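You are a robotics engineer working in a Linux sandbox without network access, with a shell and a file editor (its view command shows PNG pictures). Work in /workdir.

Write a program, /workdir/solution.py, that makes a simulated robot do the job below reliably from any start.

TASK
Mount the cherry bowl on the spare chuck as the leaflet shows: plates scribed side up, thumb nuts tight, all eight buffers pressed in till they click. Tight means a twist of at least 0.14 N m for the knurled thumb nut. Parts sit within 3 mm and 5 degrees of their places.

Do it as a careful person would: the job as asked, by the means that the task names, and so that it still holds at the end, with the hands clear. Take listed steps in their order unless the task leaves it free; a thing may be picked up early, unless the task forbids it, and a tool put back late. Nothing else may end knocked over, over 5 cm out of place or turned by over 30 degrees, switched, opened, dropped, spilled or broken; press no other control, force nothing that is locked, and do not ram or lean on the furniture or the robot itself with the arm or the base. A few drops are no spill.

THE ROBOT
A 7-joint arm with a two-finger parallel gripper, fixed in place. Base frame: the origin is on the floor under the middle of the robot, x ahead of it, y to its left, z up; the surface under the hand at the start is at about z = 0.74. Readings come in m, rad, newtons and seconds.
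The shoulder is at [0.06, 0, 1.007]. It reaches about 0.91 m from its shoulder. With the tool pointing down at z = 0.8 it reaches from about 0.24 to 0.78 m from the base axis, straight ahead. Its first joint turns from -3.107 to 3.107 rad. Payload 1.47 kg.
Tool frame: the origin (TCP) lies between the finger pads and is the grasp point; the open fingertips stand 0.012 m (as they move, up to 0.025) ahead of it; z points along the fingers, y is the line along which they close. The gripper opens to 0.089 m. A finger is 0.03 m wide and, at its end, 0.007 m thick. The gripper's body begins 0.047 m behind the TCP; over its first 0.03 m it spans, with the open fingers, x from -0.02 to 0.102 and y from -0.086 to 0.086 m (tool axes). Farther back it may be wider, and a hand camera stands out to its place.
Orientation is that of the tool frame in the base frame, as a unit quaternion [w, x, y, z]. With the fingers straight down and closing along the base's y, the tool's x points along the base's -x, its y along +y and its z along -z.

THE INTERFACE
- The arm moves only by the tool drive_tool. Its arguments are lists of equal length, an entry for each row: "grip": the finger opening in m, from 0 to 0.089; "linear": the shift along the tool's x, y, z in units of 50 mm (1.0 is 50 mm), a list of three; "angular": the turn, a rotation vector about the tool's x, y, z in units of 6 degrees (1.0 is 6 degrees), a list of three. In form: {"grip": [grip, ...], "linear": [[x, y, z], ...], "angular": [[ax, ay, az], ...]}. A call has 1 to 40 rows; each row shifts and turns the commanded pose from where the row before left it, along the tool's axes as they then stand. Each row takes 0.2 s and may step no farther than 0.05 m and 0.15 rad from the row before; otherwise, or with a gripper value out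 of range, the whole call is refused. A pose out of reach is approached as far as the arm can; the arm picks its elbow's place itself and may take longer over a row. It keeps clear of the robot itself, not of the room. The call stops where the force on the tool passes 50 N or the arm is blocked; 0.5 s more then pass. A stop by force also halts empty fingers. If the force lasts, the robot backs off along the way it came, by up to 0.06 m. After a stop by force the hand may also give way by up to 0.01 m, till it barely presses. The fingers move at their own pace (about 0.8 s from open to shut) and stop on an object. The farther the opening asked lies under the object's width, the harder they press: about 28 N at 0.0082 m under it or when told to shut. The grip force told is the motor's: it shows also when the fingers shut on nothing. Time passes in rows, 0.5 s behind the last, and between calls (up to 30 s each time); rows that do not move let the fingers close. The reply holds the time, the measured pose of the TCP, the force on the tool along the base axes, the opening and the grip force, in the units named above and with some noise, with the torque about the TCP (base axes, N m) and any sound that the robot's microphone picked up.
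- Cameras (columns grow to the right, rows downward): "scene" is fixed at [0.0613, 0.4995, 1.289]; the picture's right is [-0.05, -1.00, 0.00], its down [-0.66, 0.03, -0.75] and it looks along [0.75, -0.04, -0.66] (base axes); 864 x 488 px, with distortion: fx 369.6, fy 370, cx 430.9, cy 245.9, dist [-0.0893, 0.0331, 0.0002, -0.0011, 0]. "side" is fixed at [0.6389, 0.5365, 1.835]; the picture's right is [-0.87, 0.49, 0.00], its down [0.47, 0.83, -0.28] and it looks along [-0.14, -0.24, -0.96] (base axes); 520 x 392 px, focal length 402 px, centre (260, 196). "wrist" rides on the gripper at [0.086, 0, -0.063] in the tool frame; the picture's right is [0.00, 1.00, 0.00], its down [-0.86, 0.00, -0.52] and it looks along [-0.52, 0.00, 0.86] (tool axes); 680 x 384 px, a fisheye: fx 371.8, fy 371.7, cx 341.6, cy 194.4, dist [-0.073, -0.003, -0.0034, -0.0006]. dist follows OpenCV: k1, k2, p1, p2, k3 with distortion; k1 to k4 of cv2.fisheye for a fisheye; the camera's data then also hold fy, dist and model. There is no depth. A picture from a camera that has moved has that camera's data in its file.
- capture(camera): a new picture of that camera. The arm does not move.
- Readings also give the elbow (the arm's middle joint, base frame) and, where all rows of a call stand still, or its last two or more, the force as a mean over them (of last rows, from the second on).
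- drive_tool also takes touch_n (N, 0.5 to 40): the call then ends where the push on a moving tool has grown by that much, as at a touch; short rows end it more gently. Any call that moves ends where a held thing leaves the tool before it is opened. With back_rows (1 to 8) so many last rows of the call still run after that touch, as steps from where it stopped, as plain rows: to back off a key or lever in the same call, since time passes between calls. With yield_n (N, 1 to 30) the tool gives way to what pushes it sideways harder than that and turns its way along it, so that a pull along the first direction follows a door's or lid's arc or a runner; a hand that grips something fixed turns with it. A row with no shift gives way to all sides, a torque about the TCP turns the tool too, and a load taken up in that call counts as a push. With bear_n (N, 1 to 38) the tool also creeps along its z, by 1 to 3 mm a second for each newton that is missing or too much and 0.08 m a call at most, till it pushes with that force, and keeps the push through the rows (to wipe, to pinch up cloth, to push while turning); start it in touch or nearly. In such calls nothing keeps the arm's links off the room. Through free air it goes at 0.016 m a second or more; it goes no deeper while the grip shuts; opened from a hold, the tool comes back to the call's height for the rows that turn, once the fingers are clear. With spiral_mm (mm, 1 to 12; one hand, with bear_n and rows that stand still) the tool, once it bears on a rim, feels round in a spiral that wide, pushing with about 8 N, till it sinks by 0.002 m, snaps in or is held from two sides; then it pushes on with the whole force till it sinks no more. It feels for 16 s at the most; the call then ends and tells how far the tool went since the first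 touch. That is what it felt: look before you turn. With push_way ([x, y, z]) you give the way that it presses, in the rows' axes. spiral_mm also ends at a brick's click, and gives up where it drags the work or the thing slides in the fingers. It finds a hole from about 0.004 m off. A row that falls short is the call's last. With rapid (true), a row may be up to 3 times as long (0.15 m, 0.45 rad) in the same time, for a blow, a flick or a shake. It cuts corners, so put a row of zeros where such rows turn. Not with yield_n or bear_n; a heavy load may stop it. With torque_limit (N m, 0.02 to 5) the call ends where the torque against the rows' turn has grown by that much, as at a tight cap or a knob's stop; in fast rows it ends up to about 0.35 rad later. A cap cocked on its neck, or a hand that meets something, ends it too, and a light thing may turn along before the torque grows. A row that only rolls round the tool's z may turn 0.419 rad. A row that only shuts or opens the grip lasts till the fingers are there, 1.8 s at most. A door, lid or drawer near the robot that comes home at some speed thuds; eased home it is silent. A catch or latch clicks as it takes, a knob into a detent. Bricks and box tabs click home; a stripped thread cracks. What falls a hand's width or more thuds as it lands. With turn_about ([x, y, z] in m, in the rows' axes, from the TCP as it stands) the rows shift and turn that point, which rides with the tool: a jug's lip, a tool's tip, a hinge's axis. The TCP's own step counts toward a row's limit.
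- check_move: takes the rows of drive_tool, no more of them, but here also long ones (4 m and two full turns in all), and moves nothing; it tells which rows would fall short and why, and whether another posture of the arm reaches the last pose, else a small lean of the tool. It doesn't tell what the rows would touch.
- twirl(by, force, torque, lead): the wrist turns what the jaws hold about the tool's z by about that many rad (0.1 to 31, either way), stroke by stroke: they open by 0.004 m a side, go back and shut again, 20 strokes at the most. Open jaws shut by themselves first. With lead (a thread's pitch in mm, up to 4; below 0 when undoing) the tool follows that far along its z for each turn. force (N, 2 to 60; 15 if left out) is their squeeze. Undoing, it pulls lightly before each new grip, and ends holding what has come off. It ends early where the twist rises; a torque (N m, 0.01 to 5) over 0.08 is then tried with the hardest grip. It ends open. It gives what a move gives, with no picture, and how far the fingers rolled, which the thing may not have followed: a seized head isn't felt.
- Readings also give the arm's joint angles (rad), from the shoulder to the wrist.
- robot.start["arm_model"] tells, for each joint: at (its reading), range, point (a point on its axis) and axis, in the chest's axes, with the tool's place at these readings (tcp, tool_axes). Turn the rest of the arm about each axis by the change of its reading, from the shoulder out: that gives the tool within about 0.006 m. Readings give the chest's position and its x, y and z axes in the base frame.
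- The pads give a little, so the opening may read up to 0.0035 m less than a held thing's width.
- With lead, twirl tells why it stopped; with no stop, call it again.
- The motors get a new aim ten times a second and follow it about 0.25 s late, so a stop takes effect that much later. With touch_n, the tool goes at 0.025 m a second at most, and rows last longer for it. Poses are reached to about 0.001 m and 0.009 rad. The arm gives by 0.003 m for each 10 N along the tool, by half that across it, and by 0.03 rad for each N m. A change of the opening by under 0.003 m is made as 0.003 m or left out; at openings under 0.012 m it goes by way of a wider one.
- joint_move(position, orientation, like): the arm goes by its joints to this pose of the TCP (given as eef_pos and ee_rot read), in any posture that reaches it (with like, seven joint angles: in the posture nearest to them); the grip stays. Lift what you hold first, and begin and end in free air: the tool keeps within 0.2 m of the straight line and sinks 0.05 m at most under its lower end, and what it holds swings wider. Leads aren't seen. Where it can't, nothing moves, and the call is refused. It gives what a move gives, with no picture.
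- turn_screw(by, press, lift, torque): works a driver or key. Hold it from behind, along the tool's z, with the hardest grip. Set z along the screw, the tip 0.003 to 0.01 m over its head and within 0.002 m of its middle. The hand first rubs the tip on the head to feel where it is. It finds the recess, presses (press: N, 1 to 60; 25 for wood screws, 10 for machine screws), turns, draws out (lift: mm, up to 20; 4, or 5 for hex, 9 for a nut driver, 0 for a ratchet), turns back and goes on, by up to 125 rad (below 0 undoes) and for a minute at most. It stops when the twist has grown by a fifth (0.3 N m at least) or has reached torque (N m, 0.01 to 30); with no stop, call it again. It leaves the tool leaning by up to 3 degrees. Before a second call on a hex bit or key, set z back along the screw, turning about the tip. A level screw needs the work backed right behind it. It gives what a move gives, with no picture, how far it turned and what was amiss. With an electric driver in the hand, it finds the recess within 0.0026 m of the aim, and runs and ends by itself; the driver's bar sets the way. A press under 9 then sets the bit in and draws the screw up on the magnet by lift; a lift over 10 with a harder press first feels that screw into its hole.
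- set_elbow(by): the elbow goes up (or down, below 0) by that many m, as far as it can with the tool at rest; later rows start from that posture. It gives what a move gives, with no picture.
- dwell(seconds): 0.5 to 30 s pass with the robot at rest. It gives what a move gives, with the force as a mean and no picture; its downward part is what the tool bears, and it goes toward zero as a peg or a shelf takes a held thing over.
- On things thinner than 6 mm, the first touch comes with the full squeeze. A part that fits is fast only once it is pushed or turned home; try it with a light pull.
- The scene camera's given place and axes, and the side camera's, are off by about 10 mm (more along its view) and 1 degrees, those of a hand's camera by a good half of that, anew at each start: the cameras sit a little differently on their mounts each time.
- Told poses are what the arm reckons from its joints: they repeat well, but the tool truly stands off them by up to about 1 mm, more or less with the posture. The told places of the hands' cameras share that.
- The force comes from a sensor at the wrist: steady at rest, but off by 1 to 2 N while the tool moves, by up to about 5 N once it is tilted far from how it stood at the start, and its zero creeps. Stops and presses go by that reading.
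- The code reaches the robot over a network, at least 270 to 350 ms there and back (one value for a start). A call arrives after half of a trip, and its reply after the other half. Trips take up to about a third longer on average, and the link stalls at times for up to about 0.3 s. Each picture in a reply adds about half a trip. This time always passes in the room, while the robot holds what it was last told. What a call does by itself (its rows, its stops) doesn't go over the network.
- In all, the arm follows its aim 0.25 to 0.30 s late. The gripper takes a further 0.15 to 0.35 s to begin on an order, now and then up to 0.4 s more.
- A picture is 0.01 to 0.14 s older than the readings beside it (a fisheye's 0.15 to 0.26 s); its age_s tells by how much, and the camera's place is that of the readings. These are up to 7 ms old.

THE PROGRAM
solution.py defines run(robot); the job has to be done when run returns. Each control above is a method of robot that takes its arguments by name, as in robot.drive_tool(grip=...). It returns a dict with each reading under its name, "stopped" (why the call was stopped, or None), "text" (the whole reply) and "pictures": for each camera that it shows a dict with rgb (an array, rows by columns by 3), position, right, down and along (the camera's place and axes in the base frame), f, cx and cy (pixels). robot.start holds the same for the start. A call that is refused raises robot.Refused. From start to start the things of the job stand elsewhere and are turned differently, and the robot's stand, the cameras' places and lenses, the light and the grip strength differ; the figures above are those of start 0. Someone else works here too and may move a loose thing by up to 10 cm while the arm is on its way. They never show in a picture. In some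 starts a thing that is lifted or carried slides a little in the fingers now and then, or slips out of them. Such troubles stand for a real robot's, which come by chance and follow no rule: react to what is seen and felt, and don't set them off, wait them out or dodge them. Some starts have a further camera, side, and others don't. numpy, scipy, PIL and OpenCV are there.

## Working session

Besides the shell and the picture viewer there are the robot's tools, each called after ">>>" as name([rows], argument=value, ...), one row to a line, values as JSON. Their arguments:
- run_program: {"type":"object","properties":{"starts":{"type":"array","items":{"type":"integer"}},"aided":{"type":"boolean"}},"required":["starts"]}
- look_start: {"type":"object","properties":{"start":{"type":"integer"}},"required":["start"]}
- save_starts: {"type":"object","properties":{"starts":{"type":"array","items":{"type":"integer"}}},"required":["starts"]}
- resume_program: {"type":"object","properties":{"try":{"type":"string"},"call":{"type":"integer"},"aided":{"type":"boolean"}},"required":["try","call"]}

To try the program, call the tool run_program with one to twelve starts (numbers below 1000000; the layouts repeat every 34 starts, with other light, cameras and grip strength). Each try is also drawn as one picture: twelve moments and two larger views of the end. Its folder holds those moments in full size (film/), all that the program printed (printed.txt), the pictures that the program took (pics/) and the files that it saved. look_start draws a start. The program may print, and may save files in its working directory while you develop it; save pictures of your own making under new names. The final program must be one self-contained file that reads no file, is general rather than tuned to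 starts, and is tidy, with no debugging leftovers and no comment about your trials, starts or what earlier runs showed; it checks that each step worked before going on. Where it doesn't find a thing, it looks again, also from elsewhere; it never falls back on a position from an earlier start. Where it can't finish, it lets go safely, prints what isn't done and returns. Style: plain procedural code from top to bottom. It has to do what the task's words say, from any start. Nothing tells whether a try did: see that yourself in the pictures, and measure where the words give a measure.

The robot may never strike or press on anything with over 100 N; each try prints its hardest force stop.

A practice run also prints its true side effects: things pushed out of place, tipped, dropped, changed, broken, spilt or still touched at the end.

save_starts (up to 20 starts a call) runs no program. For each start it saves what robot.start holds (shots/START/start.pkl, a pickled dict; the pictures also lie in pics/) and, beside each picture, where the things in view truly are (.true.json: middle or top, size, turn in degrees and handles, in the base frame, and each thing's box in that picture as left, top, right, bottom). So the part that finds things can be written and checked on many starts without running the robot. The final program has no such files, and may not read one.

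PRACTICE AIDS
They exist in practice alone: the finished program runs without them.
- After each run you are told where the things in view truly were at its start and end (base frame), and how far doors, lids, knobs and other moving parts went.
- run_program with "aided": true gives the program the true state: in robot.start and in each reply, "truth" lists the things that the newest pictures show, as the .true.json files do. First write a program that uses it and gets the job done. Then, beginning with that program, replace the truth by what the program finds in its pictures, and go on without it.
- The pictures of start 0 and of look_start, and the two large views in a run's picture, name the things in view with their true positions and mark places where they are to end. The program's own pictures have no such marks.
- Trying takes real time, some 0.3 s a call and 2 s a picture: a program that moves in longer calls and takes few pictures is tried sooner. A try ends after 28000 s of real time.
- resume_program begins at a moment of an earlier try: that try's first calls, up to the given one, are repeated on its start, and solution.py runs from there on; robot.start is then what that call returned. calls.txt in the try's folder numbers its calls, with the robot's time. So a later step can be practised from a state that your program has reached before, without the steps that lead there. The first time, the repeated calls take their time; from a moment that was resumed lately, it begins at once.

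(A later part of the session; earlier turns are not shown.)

>>> run_program(starts=[143,144,145,146,147,148,149,150,151,152,153,154])

```text
start 143: the program ran to its end; ended at 2122 s after 567 calls; force stops 0; side effects: none; picture: runs/043_start143/film.png
truly, at the start (base frame, m): quarter plate middle [0.221, 0.517, 0.746], turned -39.0 degrees; quarter plate middle [0.353, 0.261, 0.746], turned -70.0 degrees; quarter plate middle [0.091, 0.592, 0.746], turned 24.0 degrees; quarter plate middle [0.345, 0.625, 0.746], turned -154.0 degrees; padded support plug middle [0.446, 0.23, 0.775], turned -111.0 degrees; upturned cherry bowl middle [0.592, 0.071, 0.769], turned -122.0 degrees; knurled thumb nut middle [0.369, 0.475, 0.747], turned -96.0 degrees; knurled thumb nut middle [0.255, 0.338, 0.747], turned 10.0 degrees; knurled thumb nut middle [0.179, 0.72, 0.747], turned 79.0 degrees; knurled thumb nut middle [0.261, 0.682, 0.747], turned -175.0 degrees; rubber buffer middle [0.528, 0.167, 0.749], turned -3.0 degrees; rubber buffer middle [0.435, 0.534, 0.749], turned 4.0 degrees; rubber buffer middle [0.662, 0.381, 0.749], turned 107.0 degrees; rubber buffer middle [0.699, 0.18, 0.749], turned -75.0 degrees; rubber buffer middle [0.59, 0.259, 0.749], turned 42.0 degrees; rubber buffer middle [0.543, 0.373, 0.749], turned -121.0 degrees
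truly, at the end (base frame, m): quarter plate middle [0.491, 0.365, 0.812], turned -45.0 degrees; quarter plate middle [0.418, 0.364, 0.812], turned -135.0 degrees; quarter plate middle [0.417, 0.438, 0.812], turned 135.0 degrees; quarter plate middle [0.491, 0.439, 0.812], turned 44.0 degrees; padded support plug middle [0.454, 0.401, 0.819], turned -98.0 degrees; upturned cherry bowl middle [0.454, 0.4, 0.847], turned -92.0 degrees; knurled thumb nut middle [0.426, 0.43, 0.825], turned -86.0 degrees; knurled thumb nut middle [0.426, 0.373, 0.825], turned -11.0 degrees; knurled thumb nut middle [0.483, 0.373, 0.825], turned 6.0 degrees; knurled thumb nut middle [0.483, 0.43, 0.825], turned 148.0 degrees; rubber buffer middle [0.483, 0.333, 0.824], turned -74.0 degrees; rubber buffer middle [0.386, 0.373, 0.824], turned -152.0 degrees; rubber buffer middle [0.523, 0.43, 0.824], turned 170.0 degrees; rubber buffer middle [0.523, 0.373, 0.824], turned -30.0 degrees; rubber buffer middle [0.425, 0.47, 0.824], turned 110.0 degrees; rubber buffer middle [0.386, 0.429, 0.824], turned -176.0 degrees
The bowl is mounted.

start 144: the program ran to its end; ended at 2251 s after 597 calls; force stops 0; side effects: none; picture: runs/043_start144/film.png
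truly, at the start (base frame, m): quarter plate middle [0.418, 0.582, 0.746], turned -129.0 degrees; quarter plate middle [0.306, 0.525, 0.746], turned -31.0 degrees; quarter plate middle [0.126, 0.525, 0.746], turned 56.0 degrees; quarter plate middle [0.258, 0.754, 0.746], turned 115.0 degrees; padded support plug middle [0.65, 0.131, 0.775], turned -138.0 degrees; upturned cherry bowl middle [0.35, 0.296, 0.769], turned -138.0 degrees; knurled thumb nut middle [0.173, 0.656, 0.747], turned 39.0 degrees; knurled thumb nut middle [0.072, 0.7, 0.747], turned -86.0 degrees; knurled thumb nut middle [0.23, 0.392, 0.747], turned -162.0 degrees; knurled thumb nut middle [0.138, 0.694, 0.747], turned -132.0 degrees; rubber buffer middle [0.757, 0.399, 0.749], turned 61.0 degrees; rubber buffer middle [0.509, 0.453, 0.749], turned 12.0 degrees; rubber buffer middle [0.439, 0.21, 0.749], turned -70.0 degrees; rubber buffer middle [0.462, 0.323, 0.749], turned 108.0 degrees; rubber buffer middle [0.533, 0.459, 0.749], turned -60.0 degrees; rubber buffer middle [0.594, 0.173, 0.749], turned -24.0 degrees
truly, at the end (base frame, m): quarter plate middle [0.456, 0.474, 0.812], turned 44.0 degrees; quarter plate middle [0.382, 0.4, 0.812], turned -135.0 degrees; quarter plate middle [0.456, 0.4, 0.812], turned -45.0 degrees; quarter plate middle [0.382, 0.474, 0.812], turned 135.0 degrees; padded support plug middle [0.418, 0.436, 0.819], turned -93.0 degrees; upturned cherry bowl middle [0.418, 0.436, 0.847], turned -130.0 degrees; knurled thumb nut middle [0.391, 0.465, 0.825], turned -19.0 degrees; knurled thumb nut middle [0.447, 0.408, 0.825], turned -140.0 degrees; knurled thumb nut middle [0.391, 0.408, 0.825], turned 176.0 degrees; knurled thumb nut middle [0.447,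 0.465, 0.825], turned -169.0 degrees; rubber buffer middle [0.447, 0.505, 0.824], turned -97.0 degrees; rubber buffer middle [0.351, 0.408, 0.824], turned 24.0 degrees; rubber buffer middle [0.391, 0.505, 0.824], turned 129.0 degrees; rubber buffer middle [0.487, 0.409, 0.824], turned -20.0 degrees; rubber buffer middle [0.351, 0.465, 0.824], turned 159.0 degrees; rubber buffer middle [0.487, 0.465, 0.824], turned 161.0 degrees
The bowl is mounted.

start 145: the program ran to its end; ended at 2299 s after 647 calls; force stops 0; side effects: none; picture: runs/043_start145/film.png
truly, at the start (base frame, m): quarter plate middle [0.372, 0.295, 0.746], turned -128.0 degrees; quarter plate middle [0.403, 0.605, 0.746], turned -17.0 degrees; quarter plate middle [0.089, 0.634, 0.746], turned 167.0 degrees; quarter plate middle [0.222, 0.724, 0.746], turned 6.0 degrees; padded support plug middle [0.435, 0.501, 0.775], turned -160.0 degrees; upturned cherry bowl middle [0.553, 0.134, 0.769], turned -37.0 degrees; knurled thumb nut middle [0.326, 0.472, 0.747], turned 72.0 degrees; knurled thumb nut middle [0.285, 0.525, 0.747], turned 142.0 degrees; knurled thumb nut middle [0.139, 0.502, 0.747], turned 178.0 degrees; knurled thumb nut middle [0.246, 0.457, 0.747], turned -143.0 degrees; rubber buffer middle [0.485, 0.223, 0.749], turned 50.0 degrees; rubber buffer middle [0.568, 0.418, 0.749], turned -170.0 degrees; rubber buffer middle [0.505, 0.299, 0.749], turned -170.0 degrees; rubber buffer middle [0.477, 0.539, 0.749], turned -121.0 degrees; rubber buffer middle [0.722, 0.33, 0.749], turned -21.0 degrees; rubber buffer middle [0.62, 0.4, 0.749], turned -122.0 degrees
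truly, at the end (base frame, m): quarter plate middle [0.491, 0.365, 0.812], turned -45.0 degrees; quarter plate middle [0.491, 0.438, 0.812], turned 45.0 degrees; quarter plate middle [0.417, 0.438, 0.812], turned 136.0 degrees; quarter plate middle [0.418, 0.364, 0.812], turned -135.0 degrees; padded support plug middle [0.454, 0.401, 0.819], turned -160.0 degrees; upturned cherry bowl middle [0.454, 0.401, 0.847], turned -7.0 degrees; knurled thumb nut middle [0.426, 0.43, 0.825], turned 35.0 degrees; knurled thumb nut middle [0.426, 0.373, 0.825], turned 120.0 degrees; knurled thumb nut middle [0.483, 0.373, 0.825], turned 132.0 degrees; knurled thumb nut middle [0.483, 0.43, 0.825], turned 180.0 degrees; rubber buffer middle [0.483, 0.333, 0.824], turned -75.0 degrees; rubber buffer middle [0.426, 0.333, 0.824], turned -93.0 degrees; rubber buffer middle [0.482, 0.47, 0.824], turned 123.0 degrees; rubber buffer middle [0.386, 0.429, 0.824], turned 151.0 degrees; rubber buffer middle [0.522, 0.43, 0.824], turned 139.0 degrees; rubber buffer middle [0.386, 0.373, 0.824], turned -174.0 degrees
The bowl is mounted.

start 146: the program ran to its end; ended at 2155 s after 579 calls; force stops 0; side effects: none; picture: runs/043_start146/film.png
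truly, at the start (base frame, m): quarter plate middle [0.357, 0.374, 0.746], turned 122.0 degrees; quarter plate middle [0.596, 0.468, 0.746], turned 113.0 degrees; quarter plate middle [0.423, 0.54, 0.746], turned 6.0 degrees; quarter plate middle [0.485, 0.222, 0.746], turned -147.0 degrees; padded support plug middle [0.593, 0.008, 0.775], turned -8.0 degrees; upturned cherry bowl middle [0.338, -0.202, 0.769], turned 112.0 degrees; knurled thumb nut middle [0.382, 0.07, 0.747], turned -173.0 degrees; knurled thumb nut middle [0.554, 0.339, 0.747], turned -153.0 degrees; knurled thumb nut middle [0.306, 0.14, 0.747], turned -116.0 degrees; knurled thumb nut middle [0.353, 0.49, 0.747], turned 101.0 degrees; rubber buffer middle [0.415, 0.005, 0.749], turned 92.0 degrees; rubber buffer middle [0.326, 0.057, 0.749], turned 82.0 degrees; rubber buffer middle [0.536, -0.28, 0.749], turned 13.0 degrees; rubber buffer middle [0.62, 0.116, 0.749], turned 22.0 degrees; rubber buffer middle [0.723, -0.316, 0.749], turned 119.0 degrees; rubber buffer middle [0.481, -0.055, 0.749], turned 71.0 degrees
truly, at the end (base frame, m): quarter plate middle [0.453, 0.063, 0.812], turned -180.0 degrees; quarter plate middle [0.557, 0.063, 0.812], turned 0.0 degrees; quarter plate middle [0.505, 0.011, 0.812], turned -90.0 degrees; quarter plate middle [0.505, 0.114, 0.812], turned 90.0 degrees; padded support plug middle [0.504, 0.062, 0.819], turned 5.0 degrees; upturned cherry bowl middle [0.504, 0.063, 0.847], turned 157.0 degrees; knurled thumb nut middle [0.505, 0.103, 0.825], turned 178.0 degrees; knurled thumb nut middle [0.545, 0.063, 0.825], turned 173.0 degrees; knurled thumb nut middle [0.465, 0.063, 0.825], turned -152.0 degrees; knurled thumb nut middle [0.505, 0.023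, 0.825], turned 25.0 degrees; rubber buffer middle [0.437, 0.091, 0.824], turned 141.0 degrees; rubber buffer middle [0.477, 0.131, 0.824], turned 106.0 degrees; rubber buffer middle [0.573, 0.091, 0.824], turned 42.0 degrees; rubber buffer middle [0.533, 0.131, 0.824], turned 73.0 degrees; rubber buffer middle [0.573, 0.035, 0.824], turned -30.0 degrees; rubber buffer middle [0.477, -0.005, 0.824], turned -110.0 degrees
The bowl is mounted.

start 147: the program ran to its end; ended at 2058 s after 554 calls; force stops 0; side effects: none; picture: runs/043_start147/film.png
truly, at the start (base frame, m): quarter plate middle [0.531, 0.177, 0.746], turned -32.0 degrees; quarter plate middle [0.438, 0.061, 0.746], turned 89.0 degrees; quarter plate middle [0.672, 0.08, 0.746], turned 12.0 degrees; quarter plate middle [0.548, 0.441, 0.746], turned -150.0 degrees; padded support plug middle [0.459, -0.129, 0.775], turned -116.0 degrees; upturned cherry bowl middle [0.415, -0.367, 0.769], turned -28.0 degrees; knurled thumb nut middle [0.617, 0.304, 0.747], turned 124.0 degrees; knurled thumb nut middle [0.57, 0.065, 0.747], turned 62.0 degrees; knurled thumb nut middle [0.377, 0.168, 0.747], turned 121.0 degrees; knurled thumb nut middle [0.629, 0.254, 0.747], turned 180.0 degrees; rubber buffer middle [0.553, -0.146, 0.749], turned -86.0 degrees; rubber buffer middle [0.609, -0.433, 0.749], turned 59.0 degrees; rubber buffer middle [0.643, -0.16, 0.749], turned 133.0 degrees; rubber buffer middle [0.452, -0.02, 0.749], turned -41.0 degrees; rubber buffer middle [0.38, -0.181, 0.749], turned 26.0 degrees; rubber buffer middle [0.501, -0.228, 0.749], turned 175.0 degrees
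truly, at the end (base frame, m): quarter plate middle [0.503, -0.037, 0.812], turned -179.0 degrees; quarter plate middle [0.555, 0.015, 0.812], turned 90.0 degrees; quarter plate middle [0.608, -0.037, 0.812], turned 0.0 degrees; quarter plate middle [0.555, -0.09, 0.812], turned -90.0 degrees; padded support plug middle [0.554, -0.037, 0.819], turned -128.0 degrees; upturned cherry bowl middle [0.554, -0.037, 0.847], turned 17.0 degrees; knurled thumb nut middle [0.555, -0.077, 0.825], turned 87.0 degrees; knurled thumb nut middle [0.555, 0.003, 0.825], turned 81.0 degrees; knurled thumb nut middle [0.515, -0.037, 0.825], turned 85.0 degrees; knurled thumb nut middle [0.595, -0.037, 0.825], turned 144.0 degrees; rubber buffer middle [0.527, -0.106, 0.824], turned -118.0 degrees; rubber buffer middle [0.584, -0.106, 0.824], turned -60.0 degrees; rubber buffer middle [0.526, 0.032, 0.824], turned 92.0 degrees; rubber buffer middle [0.624, -0.009, 0.824], turned 33.0 degrees; rubber buffer middle [0.624, -0.066, 0.824], turned -65.0 degrees; rubber buffer middle [0.486, -0.009, 0.824], turned 161.0 degrees
The bowl is mounted.

start 148: the program ran to its end; ended at 2122 s after 557 calls; force stops 0; side effects: none; picture: runs/043_start148/film.png
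truly, at the start (base frame, m): quarter plate middle [0.433, 0.356, 0.746], turned -33.0 degrees; quarter plate middle [0.475, 0.202, 0.746], turned 60.0 degrees; quarter plate middle [0.411, 0.566, 0.746], turned -72.0 degrees; quarter plate middle [0.628, 0.332, 0.746], turned -6.0 degrees; padded support plug middle [0.603, 0.117, 0.775], turned -61.0 degrees; upturned cherry bowl middle [0.41, -0.255, 0.769], turned -31.0 degrees; knurled thumb nut middle [0.583, 0.431, 0.747], turned -22.0 degrees; knurled thumb nut middle [0.335, 0.436, 0.747], turned 98.0 degrees; knurled thumb nut middle [0.51, 0.49, 0.747], turned -102.0 degrees; knurled thumb nut middle [0.332, 0.197, 0.747], turned -35.0 degrees; rubber buffer middle [0.371, 0.252, 0.749], turned 70.0 degrees; rubber buffer middle [0.699, -0.231, 0.749], turned -142.0 degrees; rubber buffer middle [0.617, -0.287, 0.749], turned -2.0 degrees; rubber buffer middle [0.594, -0.005, 0.749], turned -47.0 degrees; rubber buffer middle [0.357, 0.027, 0.749], turned -166.0 degrees; rubber buffer middle [0.455, -0.001, 0.749], turned -13.0 degrees
truly, at the end (base frame, m): quarter plate middle [0.505, 0.011, 0.812], turned -90.0 degrees; quarter plate middle [0.557, 0.063, 0.812], turned 0.0 degrees; quarter plate middle [0.505, 0.115, 0.812], turned 90.0 degrees; quarter plate middle [0.453, 0.062, 0.812], turned -180.0 degrees; padded support plug middle [0.504, 0.063, 0.819], turned -75.0 degrees; upturned cherry bowl middle [0.503, 0.063, 0.847], turned 15.0 degrees; knurled thumb nut middle [0.505, 0.103, 0.825], turned -59.0 degrees; knurled thumb nut middle [0.545, 0.063, 0.825], turned 41.0 degrees; knurled thumb nut middle [0.505, 0.023, 0.825], turned -154.0 degrees; knurled thumb nut middle [0.465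, 0.063, 0.825], turned -64.0 degrees; rubber buffer middle [0.477, 0.131, 0.824], turned 104.0 degrees; rubber buffer middle [0.573, 0.091, 0.824], turned 31.0 degrees; rubber buffer middle [0.437, 0.034, 0.824], turned -161.0 degrees; rubber buffer middle [0.477, -0.005, 0.824], turned -117.0 degrees; rubber buffer middle [0.436, 0.091, 0.824], turned -153.0 degrees; rubber buffer middle [0.573, 0.035, 0.824], turned -18.0 degrees
The bowl is mounted.

start 149: the program ran to its end; ended at 2145 s after 577 calls; force stops 0; side effects: none; picture: runs/043_start149/film.png
truly, at the start (base frame, m): quarter plate middle [0.351, 0.313, 0.746], turned 1.0 degrees; quarter plate middle [0.636, -0.023, 0.746], turned -84.0 degrees; quarter plate middle [0.619, 0.357, 0.746], turned -117.0 degrees; quarter plate middle [0.65, 0.128, 0.746], turned -97.0 degrees; padded support plug middle [0.62, -0.482, 0.775], turned -160.0 degrees; upturned cherry bowl middle [0.436, -0.467, 0.769], turned 11.0 degrees; knurled thumb nut middle [0.407, -0.005, 0.747], turned -137.0 degrees; knurled thumb nut middle [0.559, 0.203, 0.747], turned -71.0 degrees; knurled thumb nut middle [0.362, 0.159, 0.747], turned 126.0 degrees; knurled thumb nut middle [0.447, 0.297, 0.747], turned -137.0 degrees; rubber buffer middle [0.417, -0.094, 0.749], turned 87.0 degrees; rubber buffer middle [0.675, -0.151, 0.749], turned 24.0 degrees; rubber buffer middle [0.697, -0.364, 0.749], turned 44.0 degrees; rubber buffer middle [0.419, -0.323, 0.749], turned 145.0 degrees; rubber buffer middle [0.663, -0.223, 0.749], turned -154.0 degrees; rubber buffer middle [0.569, -0.239, 0.749], turned 34.0 degrees
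truly, at the end (base frame, m): quarter plate middle [0.555, -0.085, 0.812], turned 91.0 degrees; quarter plate middle [0.607, -0.137, 0.812], turned 0.0 degrees; quarter plate middle [0.555, -0.19, 0.812], turned -90.0 degrees; quarter plate middle [0.503, -0.138, 0.812], turned 179.0 degrees; padded support plug middle [0.554, -0.137, 0.819], turned -104.0 degrees; upturned cherry bowl middle [0.554, -0.138, 0.847], turned 57.0 degrees; knurled thumb nut middle [0.515, -0.137, 0.825], turned -157.0 degrees; knurled thumb nut middle [0.555, -0.098, 0.825], turned -108.0 degrees; knurled thumb nut middle [0.595, -0.138, 0.825], turned 90.0 degrees; knurled thumb nut middle [0.555, -0.177, 0.825], turned 157.0 degrees; rubber buffer middle [0.486, -0.166, 0.824], turned -151.0 degrees; rubber buffer middle [0.583, -0.068, 0.824], turned -40.0 degrees; rubber buffer middle [0.583, -0.206, 0.824], turned -160.0 degrees; rubber buffer middle [0.526, -0.069, 0.824], turned 134.0 degrees; rubber buffer middle [0.526, -0.206, 0.824], turned -108.0 degrees; rubber buffer middle [0.623, -0.166, 0.824], turned -146.0 degrees
The bowl is mounted.

start 150: the program ran to its end; ended at 3346 s after 1009 calls; force stops 0; side effects: none; picture: runs/043_start150/film.png
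truly, at the start (base frame, m): quarter plate middle [0.356, 0.017, 0.746], turned -121.0 degrees; quarter plate middle [0.484, 0.108, 0.746], turned -3.0 degrees; quarter plate middle [0.524, 0.442, 0.746], turned 165.0 degrees; quarter plate middle [0.711, 0.348, 0.746], turned -149.0 degrees; padded support plug middle [0.628, 0.073, 0.775], turned 85.0 degrees; upturned cherry bowl middle [0.35, -0.359, 0.769], turned 109.0 degrees; knurled thumb nut middle [0.458, 0.235, 0.747], turned -171.0 degrees; knurled thumb nut middle [0.404, 0.279, 0.747], turned -91.0 degrees; knurled thumb nut middle [0.293, 0.404, 0.747], turned 24.0 degrees; knurled thumb nut middle [0.574, 0.195, 0.747], turned 175.0 degrees; rubber buffer middle [0.457, -0.128, 0.749], turned -21.0 degrees; rubber buffer middle [0.692, -0.346, 0.749], turned 151.0 degrees; rubber buffer middle [0.644, -0.181, 0.749], turned -134.0 degrees; rubber buffer middle [0.374, -0.21, 0.749], turned -99.0 degrees; rubber buffer middle [0.327, -0.23, 0.749], turned 149.0 degrees; rubber buffer middle [0.642, -0.419, 0.749], turned 3.0 degrees
truly, at the end (base frame, m): quarter plate middle [0.453, -0.037, 0.812], turned -180.0 degrees; quarter plate middle [0.557, -0.037, 0.812], turned 0.0 degrees; quarter plate middle [0.505, 0.015, 0.812], turned 90.0 degrees; quarter plate middle [0.505, -0.089, 0.812], turned -91.0 degrees; padded support plug middle [0.504, -0.037, 0.819], turned 75.0 degrees; upturned cherry bowl middle [0.504, -0.037, 0.847], turned 161.0 degrees; knurled thumb nut middle [0.465, -0.037, 0.825], turned 137.0 degrees; knurled thumb nut middle [0.505, -0.077, 0.825], turned 163.0 degrees; knurled thumb nut middle [0.545, -0.037, 0.825], turned -43.0 degrees; knurled thumb nut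 middle [0.505, 0.003, 0.825], turned 154.0 degrees; rubber buffer middle [0.477, -0.105, 0.824], turned -4.0 degrees; rubber buffer middle [0.437, -0.009, 0.824], turned 162.0 degrees; rubber buffer middle [0.534, 0.031, 0.824], turned 69.0 degrees; rubber buffer middle [0.477, 0.031, 0.824], turned 121.0 degrees; rubber buffer middle [0.437, -0.066, 0.824], turned -138.0 degrees; rubber buffer middle [0.573, -0.065, 0.824], turned -43.0 degrees
solution.py:1368: RuntimeWarning: invalid value encountered in arcsin
  edge = flat(0, 0, 0, np.arctan2(-face[0, 2], face[1, 2])) @ pose(turn=(np.arcsin(face[2, 2]), 0, 0))
The bowl is mounted.

start 151: the program ran to its end; ended at 2083 s after 551 calls; force stops 0; side effects: none; picture: runs/043_start151/film.png
truly, at the start (base frame, m): quarter plate middle [0.398, 0.105, 0.746], turned 37.0 degrees; quarter plate middle [0.377, 0.406, 0.746], turned 157.0 degrees; quarter plate middle [0.508, 0.255, 0.746], turned 86.0 degrees; quarter plate middle [0.558, 0.412, 0.746], turned 180.0 degrees; padded support plug middle [0.609, -0.145, 0.775], turned 86.0 degrees; upturned cherry bowl middle [0.35, -0.085, 0.769], turned -83.0 degrees; knurled thumb nut middle [0.607, 0.267, 0.747], turned 90.0 degrees; knurled thumb nut middle [0.494, 0.111, 0.747], turned -92.0 degrees; knurled thumb nut middle [0.375, 0.215, 0.747], turned -146.0 degrees; knurled thumb nut middle [0.536, 0.088, 0.747], turned 158.0 degrees; rubber buffer middle [0.424, -0.075, 0.749], turned -6.0 degrees; rubber buffer middle [0.775, -0.309, 0.749], turned 76.0 degrees; rubber buffer middle [0.637, -0.062, 0.749], turned 72.0 degrees; rubber buffer middle [0.553, -0.391, 0.749], turned 41.0 degrees; rubber buffer middle [0.381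, -0.208, 0.749], turned -11.0 degrees; rubber buffer middle [0.454, -0.347, 0.749], turned -11.0 degrees
truly, at the end (base frame, m): quarter plate middle [0.557, -0.037, 0.812], turned 0.0 degrees; quarter plate middle [0.505, -0.089, 0.812], turned -90.0 degrees; quarter plate middle [0.452, -0.038, 0.812], turned 180.0 degrees; quarter plate middle [0.505, 0.015, 0.812], turned 90.0 degrees; padded support plug middle [0.504, -0.038, 0.819], turned 116.0 degrees; upturned cherry bowl middle [0.504, -0.037, 0.847], turned -77.0 degrees; knurled thumb nut middle [0.505, -0.077, 0.825], turned 54.0 degrees; knurled thumb nut middle [0.465, -0.037, 0.825], turned -112.0 degrees; knurled thumb nut middle [0.545, -0.037, 0.825], turned 162.0 degrees; knurled thumb nut middle [0.505, 0.002, 0.825], turned 152.0 degrees; rubber buffer middle [0.436, -0.009, 0.824], turned -19.0 degrees; rubber buffer middle [0.534, 0.031, 0.824], turned 50.0 degrees; rubber buffer middle [0.574, -0.066, 0.824], turned -30.0 degrees; rubber buffer middle [0.477, 0.031, 0.824], turned 95.0 degrees; rubber buffer middle [0.574, -0.009, 0.824], turned 41.0 degrees; rubber buffer middle [0.477, -0.106, 0.824], turned -119.0 degrees
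The bowl is mounted.

start 152: the program ran to its end; ended at 2011 s after 538 calls; force stops 0; side effects: none; picture: runs/043_start152/film.png
truly, at the start (base frame, m): quarter plate middle [0.298, 0.235, 0.746], turned 36.0 degrees; quarter plate middle [0.428, 0.419, 0.746], turned -120.0 degrees; quarter plate middle [0.177, 0.385, 0.746], turned 132.0 degrees; quarter plate middle [0.386, 0.698, 0.746], turned 5.0 degrees; padded support plug middle [0.396, 0.179, 0.775], turned -129.0 degrees; upturned cherry bowl middle [0.65, 0.005, 0.769], turned 143.0 degrees; knurled thumb nut middle [0.112, 0.464, 0.747], turned 61.0 degrees; knurled thumb nut middle [0.419, 0.552, 0.747], turned 42.0 degrees; knurled thumb nut middle [0.315, 0.5, 0.747], turned -110.0 degrees; knurled thumb nut middle [0.096, 0.408, 0.747], turned 135.0 degrees; rubber buffer middle [0.506, 0.137, 0.749], turned 92.0 degrees; rubber buffer middle [0.861, 0.114, 0.749], turned -5.0 degrees; rubber buffer middle [0.565, 0.099, 0.749], turned 169.0 degrees; rubber buffer middle [0.549, 0.411, 0.749], turned 28.0 degrees; rubber buffer middle [0.38, 0.122, 0.749], turned 134.0 degrees; rubber buffer middle [0.775, 0.269, 0.749], turned -142.0 degrees
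truly, at the end (base frame, m): quarter plate middle [0.527, 0.332, 0.812], turned 46.0 degrees; quarter plate middle [0.453, 0.258, 0.812], turned -135.0 degrees; quarter plate middle [0.452, 0.332, 0.812], turned 135.0 degrees; quarter plate middle [0.527, 0.259, 0.812], turned -46.0 degrees; padded support plug middle [0.489, 0.295, 0.819], turned -128.0 degrees; upturned cherry bowl middle [0.489, 0.295, 0.847], turned 173.0 degrees; knurled thumb nut middle [0.518, 0.267, 0.825], turned 10.0 degrees; knurled thumb nut middle [0.461, 0.323, 0.825], turned 22.0 degrees; knurled thumb nut middle [0.518, 0.323, 0.825], turned -145.0 degrees; knurled thumb nut middle [0.461, 0.267, 0.825], turned 84.0 degrees; rubber buffer middle [0.518, 0.227, 0.824], turned -69.0 degrees; rubber buffer middle [0.517, 0.363, 0.824], turned 116.0 degrees; rubber buffer middle [0.422, 0.267, 0.824], turned -175.0 degrees; rubber buffer middle [0.421, 0.323, 0.824], turned 140.0 degrees; rubber buffer middle [0.461, 0.364, 0.824], turned 111.0 degrees; rubber buffer middle [0.558, 0.267, 0.824], turned -30.0 degrees
The bowl is mounted.

start 153: the program ran to its end; ended at 2360 s after 639 calls; force stops 0; side effects: none; picture: runs/043_start153/film.png
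truly, at the start (base frame, m): quarter plate middle [0.118, 0.571, 0.746], turned -142.0 degrees; quarter plate middle [0.324, 0.54, 0.746], turned 134.0 degrees; quarter plate middle [0.254, 0.361, 0.746], turned -130.0 degrees; quarter plate middle [0.233, 0.635, 0.746], turned -59.0 degrees; padded support plug middle [0.339, 0.302, 0.775], turned -141.0 degrees; upturned cherry bowl middle [0.522, 0.112, 0.769], turned 110.0 degrees; knurled thumb nut middle [0.043, 0.736, 0.747], turned 20.0 degrees; knurled thumb nut middle [0.184, 0.727, 0.747], turned -90.0 degrees; knurled thumb nut middle [0.315, 0.417, 0.747], turned 42.0 degrees; knurled thumb nut middle [0.128, 0.457, 0.747], turned 122.0 degrees; rubber buffer middle [0.349, 0.246, 0.749], turned 77.0 degrees; rubber buffer middle [0.428, 0.235, 0.749], turned 24.0 degrees; rubber buffer middle [0.505, 0.38, 0.749], turned -142.0 degrees; rubber buffer middle [0.427, 0.327, 0.749], turned 167.0 degrees; rubber buffer middle [0.516, 0.297, 0.749], turned 168.0 degrees; rubber buffer middle [0.813, 0.258, 0.749], turned -72.0 degrees
truly, at the end (base frame, m): quarter plate middle [0.456, 0.4, 0.812], turned -45.0 degrees; quarter plate middle [0.456, 0.474, 0.812], turned 45.0 degrees; quarter plate middle [0.382, 0.4, 0.812], turned -135.0 degrees; quarter plate middle [0.383, 0.474, 0.812], turned 136.0 degrees; padded support plug middle [0.419, 0.436, 0.819], turned -156.0 degrees; upturned cherry bowl middle [0.418, 0.436, 0.847], turned 149.0 degrees; knurled thumb nut middle [0.447, 0.465, 0.825], turned -152.0 degrees; knurled thumb nut middle [0.391, 0.465, 0.825], turned 35.0 degrees; rubber buffer middle [0.351, 0.465, 0.824], turned 141.0 degrees; rubber buffer middle [0.391, 0.505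, 0.824], turned 107.0 degrees; rubber buffer middle [0.487, 0.409, 0.824], turned -42.0 degrees; rubber buffer middle [0.447, 0.369, 0.824], turned -72.0 degrees; rubber buffer middle [0.391, 0.368, 0.824], turned -91.0 degrees; rubber buffer middle [0.448, 0.505, 0.824], turned 136.0 degrees; rubber buffer middle [0.488, 0.465, 0.824], turned -37.0 degrees; rubber buffer middle [0.351, 0.409, 0.824], turned -178.0 degrees
The bowl is mounted.

start 154: the program ran to its end; ended at 2263 s after 636 calls; force stops 0; side effects: none; picture: runs/043_start154/film.png
truly, at the start (base frame, m): quarter plate middle [0.463, -0.27, 0.746], turned 176.0 degrees; quarter plate middle [0.63, -0.44, 0.746], turned -6.0 degrees; quarter plate middle [0.672, -0.231, 0.746], turned 95.0 degrees; quarter plate middle [0.743, -0.036, 0.746], turned -133.0 degrees; padded support plug middle [0.506, -0.38, 0.775], turned -152.0 degrees; upturned cherry bowl middle [0.129, -0.613, 0.769], turned -3.0 degrees; knurled thumb nut middle [0.588, -0.117, 0.747], turned -46.0 degrees; knurled thumb nut middle [0.771, -0.173, 0.747], turned 39.0 degrees; knurled thumb nut middle [0.711, -0.326, 0.747], turned 8.0 degrees; knurled thumb nut middle [0.54, -0.102, 0.747], turned 163.0 degrees; rubber buffer middle [0.388, -0.407, 0.749], turned -170.0 degrees; rubber buffer middle [0.378, -0.488, 0.749], turned -77.0 degrees; rubber buffer middle [0.219, -0.711, 0.749], turned 49.0 degrees; rubber buffer middle [0.298, -0.813, 0.749], turned 122.0 degrees; rubber buffer middle [0.348, -0.341, 0.749], turned -26.0 degrees; rubber buffer middle [0.262, -0.39, 0.749], turned -131.0 degrees
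truly, at the end (base frame, m): quarter plate middle [0.435, -0.418, 0.812], turned 134.0 degrees; quarter plate middle [0.435, -0.491, 0.812], turned -135.0 degrees; quarter plate middle [0.509, -0.418, 0.812], turned 45.0 degrees; quarter plate middle [0.509, -0.491, 0.812], turned -45.0 degrees; padded support plug middle [0.472, -0.454, 0.819], turned -162.0 degrees; upturned cherry bowl middle [0.471, -0.454, 0.847], turned 43.0 degrees; knurled thumb nut middle [0.5, -0.426, 0.825], turned -83.0 degrees; knurled thumb nut middle [0.444, -0.483, 0.825], turned -16.0 degrees; knurled thumb nut middle [0.5, -0.483, 0.825], turned -14.0 degrees; knurled thumb nut middle [0.444, -0.426, 0.825], turned 126.0 degrees; rubber buffer middle [0.404, -0.426, 0.824], turned 177.0 degrees; rubber buffer middle [0.404, -0.483, 0.824], turned -159.0 degrees; rubber buffer middle [0.444, -0.386, 0.824], turned 104.0 degrees; rubber buffer middle [0.501, -0.386, 0.824], turned 59.0 degrees; rubber buffer middle [0.54, -0.426, 0.824], turned 56.0 degrees; rubber buffer middle [0.5, -0.523, 0.824], turned 80.0 degrees
The bowl is mounted.
```

```bash
cd /workdir; N=14 ./S 043; python3 - <<'E'
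import glob,re,numpy as np
for d in sorted(glob.glob('/workdir/runs/043*')):
    rows=[l for l in open(d+'/log.txt') if ' twists ' in l]
    T=[eval(l[l.index('['):]) for l in rows]; idle=[float(l.split()[3]) for l in rows]
    print(d[-3:], [round(max(t),2) for t in T], 'idle',idle, 'e.g.',T[0])
E
```

```text
043_start143 2119 #567 {'direct': 18, 'aside': 9, 'spiral': 1} The bowl is mounted.
      #55 v21 the buffer is not where it was
      #77 v29 grip plate [-0.8, 0.4, 4.5, -0.4, 0.5, -4.2, 0.7]
043_start144 2248 #597 {'direct': 18, 'aside': 10, 'spiral': 2} The bowl is mounted.
      counts {'plate': 4, 'nut': 4, 'buffer': 9, 'plug': 2, 'bowl': 1}
      #335 v72 unwind
043_start145 2296 #647 {'direct': 21, 'aside': 10, 'spiral': 4} The bowl is mounted.
      #111 v31 the plate would not go in
      #134 v36 drag plate [-0.06, 0.0, 0.0] [0.0, -0.0, -1.0]
      #158 v43 grip plate [2.1, 0.2, -2.8, -2.0, -0.1, -0.9, 0.6]
      #169 v44 the plate would not go in
      #322 v68 the fingers did not shut on the nut
043_start146 2152 #579 {'direct': 20, 'aside': 8, 'spiral': 1} The bowl is mounted.
      #0 v0 unwind
      #143 v39 the plate is not where it was
      #273 v61 the nut slipped out of the fingers
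043_start147 2055 #554 {'direct': 18, 'aside': 9, 'spiral': 0} The bowl is mounted.
      #424 v83 unwind
043_start148 2119 #557 {'direct': 19, 'aside': 6, 'spiral': 1} The bowl is mounted.
      #212 v49 the nut slipped out of the fingers
      #331 v70 unwind
      #431 v88 the buffer slipped out of the fingers
043_start149 2142 #577 {'direct': 18, 'aside': 10, 'spiral': 0} The bowl is mounted.
      #64 v23 the buffer is not where it was
      #143 v44 unwind
043_start150 3344 #1009 {'direct': 39, 'aside': 7, 'spiral': 0} The bowl is mounted.
      #66 v28 the buffer slipped out of the fingers
      #97 v35 the plate slipped out of the fingers
      #122 v43 grip plate [0.5, -0.5, 1.8, 0.8, 0.7, -4.1, 0.8]
      #148 v49 drag plate [-0.0564, -0.0205, 0.0] [0.3418, -0.0111, -0.9397]
      #172 v56 grip plate [-0.5, 0.6, 2.7, -0.4, -0.1, -1.8, 0.7]
      #193 v61 the nut slipped out of the fingers
      #449 v110 the nut slipped out of the fingers
      #546 v131 the nut slipped out of the fingers
      #565 v136 the nut slipped out of the fingers
      #979 v218 the bowl slipped out of the fingers
043_start151 2080 #551 {'direct': 20, 'aside': 5, 'spiral': 0} The bowl is mounted.
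      #38 v18 NO WAY bowl
      #92 v29 grip plate [-0.7, 0.4, 6.5, -1.0, 1.2, 0.4, 0.7]
      #107 v32 the plate slipped out of the fingers
      #146 v43 the plate slipped out of the fingers
      #172 v51 grip plate [-0.4, 0.7, 3.4, -0.2, -0.4, -1.7, 0.7]
043_start152 2008 #538 {'direct': 18, 'aside': 7, 'spiral': 3} The bowl is mounted.
043_start153 2357 #639 {'direct': 20, 'aside': 11, 'spiral': 2} The bowl is mounted.
      #83 v25 the plate slipped out of the fingers
      #106 v30 ["stopped in row 11: the arm was blocked (arm near the robot's body); the commanded pose i
      #106 v30 the arm did not get to its goal (stopped in row 11: the arm was blocked (arm near the robo
      #108 v30 ["stopped in row 5: the arm was blocked (arm near the robot's body); the commanded pose is
      #108 v30 the arm did not get to its goal (stopped in row 5: the arm was blocked (arm near the robot
      #134 v37 grip plate [-0.5, 0.7, 1.7, -0.2, 1.3, -4.5, 0.7]
043_start154 2260 #636 {'direct': 19, 'aside': 11, 'spiral': 1} The bowl is mounted.
      #150 v40 the plate slipped out of the fingers
      #299 v65 the nut slipped out of the fingers
      #496 v100 the buffer slipped out of the fingers
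143 [0.26, 0.28, 0.24, 0.28] idle [-0.01, -0.02, -0.01, -0.02] e.g. [0.2, 0.26, 0.21, 0.15, 0.04, 0.19, 0.24, 0.22, 0.14]
144 [0.24, 0.25, 0.26, 0.26] idle [-0.01, 0.0, -0.01, -0.02] e.g. [0.24, 0.16, 0.14, 0.03, 0.19, 0.22, 0.12, 0.05, 0.14]
145 [0.25, 0.28, 0.29, 0.26] idle [0.01, 0.0, -0.02, -0.02] e.g. [0.19, 0.1, -0.05, 0.21, 0.21, 0.13, 0.08, 0.07, 0.25]
146 [0.24, 0.24, 0.27, 0.29] idle [0.01, 0.01, 0.02, 0.02] e.g. [0.21, 0.17, 0.13, -0.05, 0.24, 0.23, 0.18, 0.07, 0.14]
147 [0.23, 0.28, 0.28, 0.25] idle [-0.01, -0.01, -0.02, -0.02] e.g. [0.2, 0.09, 0.07, 0.2, 0.23, 0.2, 0.07, 0.12, 0.23]
148 [0.26, 0.26, 0.29, 0.25] idle [0.02, 0.02, 0.03, 0.03] e.g. [0.21, 0.2, 0.11, 0.09, 0.26, 0.22, 0.19, 0.06, 0.13]
149 [0.31, 0.27, 0.25, 0.27] idle [0.0, 0.0, 0.0, 0.0] e.g. [0.24, 0.19, 0.1, 0.17, 0.31, 0.23, 0.15, 0.08, 0.19]
150 [0.29, 0.29, 0.29, 0.29] idle [0.01, 0.01, 0.01, 0.02] e.g. [0.21, 0.11, 0.14, 0.04, 0.29, 0.19, 0.18, 0.11, 0.14]
151 [0.27, 0.28, 0.28, 0.24] idle [0.0, -0.02, -0.01, -0.02] e.g. [0.24, 0.16, 0.12, 0.15, 0.27, 0.21, 0.13, 0.09, 0.17]
152 [0.27, 0.29, 0.27, 0.26] idle [0.01, -0.01, -0.01, -0.02] e.g. [0.23, 0.27, 0.18, 0.14, 0.04, 0.21, 0.22, 0.2, 0.13]
153 [0.27, 0.29, 0.27, 0.26] idle [0.02, 0.02, 0.02, 0.0] e.g. [0.27, 0.18, 0.14, 0.08, 0.2, 0.25, 0.17, 0.12, 0.1]
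154 [0.29, 0.3, 0.3, 0.25] idle [0.0, -0.02, -0.02, -0.03] e.g. [0.18, 0.14, 0.12, 0.28, 0.22, 0.18, 0.12, 0.15, 0.29]
```

```bash
cd /workdir; grep -E "PART|SETBACK|LOCATE" runs/043_start150/log.txt | cut -c1-110 | sed -n 12,75p | awk '{$1="";print}' | sed -e 's/ fingers//' -e 's/slipped out of the/SLIP/' | paste - - | cut -c1-200; W=230 Q=1 ./LL 043_start153 96 112
```

```text
 #164 PART plate [0.6547, 0.3254, 0.746] 0 direct	 #187 LOCATE nut 0.2865 180 [0.4021, 0.2779, 0.747] 180.0
 #187 PART nut [0.4021, 0.2779, 0.747] 180 direct	 #193 SETBACK the nut SLIP
 #206 LOCATE nut 0.5262 90 [0.3954, 0.2539, 0.7508] 90.0	 #214 LOCATE nut 0.5417 90 [0.3953, 0.2538, 0.7508] 90.0
 #214 PART nut [0.3953, 0.2538, 0.7508] 90 direct	 #233 LOCATE nut 0.3088 180 [0.4207, 0.3199, 0.747] 180.0
 #233 PART nut [0.4207, 0.3199, 0.747] 180 direct	 #244 PART nut [0.5744, 0.1947, 0.747] 0 direct
 #275 PART nut [0.4584, 0.2353, 0.747] 0 direct	 #308 PART nut [0.293, 0.4037, 0.747] 0 direct
 #346 LOCATE nut 0.5564 90 [0.4192, 0.3435, 0.7508] 90.0	 #346 PART nut [0.4192, 0.3435, 0.7508] 90 direct
 #365 LOCATE nut 0.3046 180 [0.4217, 0.3503, 0.747] 180.0	 #365 PART nut [0.4217, 0.3503, 0.747] 180 direct
 #385 LOCATE nut 0.5623 90 [0.4213, 0.3471, 0.7508] 90.0	 #385 PART nut [0.4213, 0.3471, 0.7508] 90 direct
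 #404 LOCATE nut 0.2984 180 [0.4221, 0.3485, 0.747] 180.0	 #404 PART nut [0.4221, 0.3485, 0.747] 180 direct
 #424 LOCATE nut 0.5807 90 [0.4186, 0.3423, 0.7508] 90.0	 #424 PART nut [0.4186, 0.3423, 0.7508] 90 direct
 #443 LOCATE nut 0.3072 180 [0.4194, 0.3506, 0.747] 180.0	 #443 PART nut [0.4194, 0.3506, 0.747] 180 direct
 #449 SETBACK the nut SLIP	 #462 LOCATE nut 0.3019 180 [0.4296, 0.3141, 0.747] 180.0
 #462 PART nut [0.4296, 0.3141, 0.747] 180 direct	 #482 LOCATE nut 0.5434 90 [0.4534, 0.3196, 0.7508] 90.0
 #482 PART nut [0.4534, 0.3196, 0.7508] 90 direct	 #501 LOCATE nut 0.2842 180 [0.4513, 0.3197, 0.747] 180.0
 #501 PART nut [0.4513, 0.3197, 0.747] 180 direct	 #521 LOCATE nut 0.5374 90 [0.4529, 0.319, 0.7508] 90.0
 #521 PART nut [0.4529, 0.319, 0.7508] 90 direct	 #540 LOCATE nut 0.3004 180 [0.4508, 0.3184, 0.747] 180.0
 #540 PART nut [0.4508, 0.3184, 0.747] 180 direct	 #546 SETBACK the nut SLIP
 #559 LOCATE nut 0.298 180 [0.4277, 0.3163, 0.747] 180.0	 #559 PART nut [0.4277, 0.3163, 0.747] 180 direct
 #565 SETBACK the nut SLIP	 #579 LOCATE nut 0.2894 180 [0.413, 0.2962, 0.747] 180.0
 #579 PART nut [0.413, 0.2962, 0.747] 180 direct	 #599 LOCATE nut 0.5449 90 [0.456, 0.3218, 0.7508] 90.0
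 #599 PART nut [0.456, 0.3218, 0.7508] 90 direct	 #618 LOCATE nut 0.2987 180 [0.4508, 0.3198, 0.747] 180.0
 #618 PART nut [0.4508, 0.3198, 0.747] 180 direct	 #638 LOCATE nut 0.5312 90 [0.4531, 0.3201, 0.7508] 90.0
 #638 PART nut [0.4531, 0.3201, 0.7508] 90 direct	 #657 LOCATE nut 0.508 0 [0.4525, 0.3211, 0.747] 0.0
 #659 PART nut [0.4526, 0.3211, 0.747] 0 direct	 #698 LOCATE buffer 0.5174 90 [0.4611, -0.2737, 0.749] 90.0
 #700 PART buffer [0.4612, -0.2738, 0.749] 90 direct	 #723 PART buffer [0.3337, -0.1327, 0.749] 90 direct
 #746 PART buffer [0.3732, -0.2149, 0.749] 90 direct	 #769 PART buffer [0.4593, -0.1876, 0.749] 90 aside
 #781 PART buffer [0.4585, -0.2159, 0.749] 90 direct	 #803 PART buffer [0.6406, -0.1851, 0.749] 90 aside
 #825 LOCATE buffer 0.5277 90 [0.4501, -0.2556, 0.749] 90.0	 #827 PART buffer [0.4501, -0.2557, 0.749] 90 direct
 #850 PART buffer [0.3224, -0.228, 0.749] 90 aside	 #863 PART buffer [0.4456, -0.2483, 0.749] 90 direct
 #885 PART buffer [0.6871, -0.3433, 0.749] 90 aside	 #897 PART buffer [0.4546, -0.2714, 0.749] 90 direct
 #919 PART buffer [0.6468, -0.419, 0.749] 90 aside	 #932 PART buffer [0.4594, -0.2757, 0.749] 90 direct
293 #96 drive 23 [0.3042, 0.5475, 0.8627] F [0.2, -0.1, 0.0] gap 0.0887 0.1 q [0.8, 0.6, 0.4, 1.6, -0.2, 1.0, -1.8] 
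299 #97 joint 0 {'position': [0.304, 0.548, 0.863], 'orientation': [0.002, 0.016, 1.0, -0.002], 'like': [1.153, 0.536, -0.0, 1.613, -0.006, 0.995, -1.953]} [0.3045, 0.5469, 0.8625] F [-0.3, -0.3, 0.2] gap 0.0887 0.0 q [1.1, 0.5, 0
301 #98 snap 30
301 #98 arcs [-0.0012000000569969416, -0.0012000000569969416, -0.0020000000949949026, -0.0006000000284984708]
301 #98 LOCATE plate 0.7284 180 [0.326, 0.543, 0.746] 180.0
301 #98 PART plate [0.326, 0.543, 0.746] 180 direct
301 #98 route 19 0.38
301 #99 drive 22 [0.3405, 0.5166, 0.8687] F [0.2, 0.5, -0.7] gap 0.0735 0.0 q [1.7, 0.5, -0.5, 1.8, -0.5, 0.8, 0.2] 
309 #100 drive 21 [0.3172, 0.5427, 0.8055] F [-1.1, 0.5, -0.9] gap 0.0735 0.1 q [2.0, 0.7, -0.7, 2.0, -1.2, 0.5, 2.3] 
314 #101 drive 3 {'touch_n': 4} [0.3177, 0.5422, 0.7661] F [-1.3, 0.4, -0.9] gap 0.0735 0.1 q [1.9, 0.8, -0.7, 1.9, -1.2, 0.5, 2.4] 
317 #102 drive 1 [0.3182, 0.5426, 0.7675] F [0.5, 0.3, 1.6] gap 0.0575 27.3 q [1.9, 0.8, -0.7, 1.9, -1.2, 0.5, 2.4] 
320 #103 drive 2 [0.3182, 0.5425, 0.7675] F [0.2, 0.5, 1.8] gap 0.0575 27.5 q [1.9, 0.8, -0.7, 1.9, -1.2, 0.5, 2.4] 
321 #104 drive 6 {'touch_n': 20} [0.3175, 0.5424, 0.7861] F [-1.2, 0.6, -2.2] gap 0.0575 27.2 q [1.9, 0.7, -0.7, 2.0, -1.2, 0.5, 2.3] 
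323 #104 route 25 2.0288
323 #105 drive 28 [0.1382, 0.5956, 0.8102] F [-1.6, 0.0, -2.1] gap 0.0575 28.0 q [2.0, 0.6, -0.3, 1.9, -1.3, 0.7, 0.6] 
331 #106 drive 27 [0.0706, 0.5998, 0.8078] F [-1.8, -0.6, -2.1] gap 0.0575 27.5 q [1.9, 0.6, -0.2, 1.9, -1.4, 0.8, 0.1] ["stopped in row 11: the arm was blocked (arm near the robot's body)]
334 #106 SETBACK the arm did not get to its goal (stopped in row 11: the arm was blocked (arm near the robot's body)
334 #107 drive 3 [0.0709, 0.5995, 0.8278] F [-1.5, 0.0, -1.8] gap 0.0575 26.8 q [1.9, 0.6, -0.2, 1.9, -1.4, 0.9, 0.0] 
335 #107 route 7 0.577
335 #108 drive 19 [0.0617, 0.6005, 0.8288] F [-2.2, 0.0, -1.8] gap 0.0575 27.2 q [1.9, 0.6, -0.1, 1.9, -1.4, 0.9, -0.1] ["stopped in row 5: the arm was blocked (arm near the robot's body)]
338 #108 SETBACK the arm did not get to its goal (stopped in row 5: the arm was blocked (arm near the robot's body)
338 #109 drive 3 [0.0619, 0.6, 0.8488] F [-1.8, 0.0, -1.9] gap 0.0575 27.6 q [1.9, 0.5, -0.1, 1.9, -1.3, 0.9, -0.1] 
339 #109 route 7 0.6152
339 #110 drive 14 [-0.0218, 0.5942, 0.8145] F [-2.0, -0.4, -1.8] gap 0.0573 27.5 q [1.9, 0.6, 0.1, 1.9, -1.5, 1.0, -0.8] 
343 #111 drive 10 {'touch_n': 2} [-0.0209, 0.5943, 0.7953] F [-2.3, -0.3, -0.6] gap 0.0573 27.1 q [1.9, 0.6, 0.1, 1.9, -1.5, 1.0, -0.7] ["stopped in row 9 TOUCH]
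346 #112 drive 1 [-0.0209, 0.5943, 0.7953] F [-2.0, -0.2, -0.2] gap 0.0887 0.1 q [1.9, 0.6, 0.1, 1.9, -1.5, 1.0, -0.7] 
```

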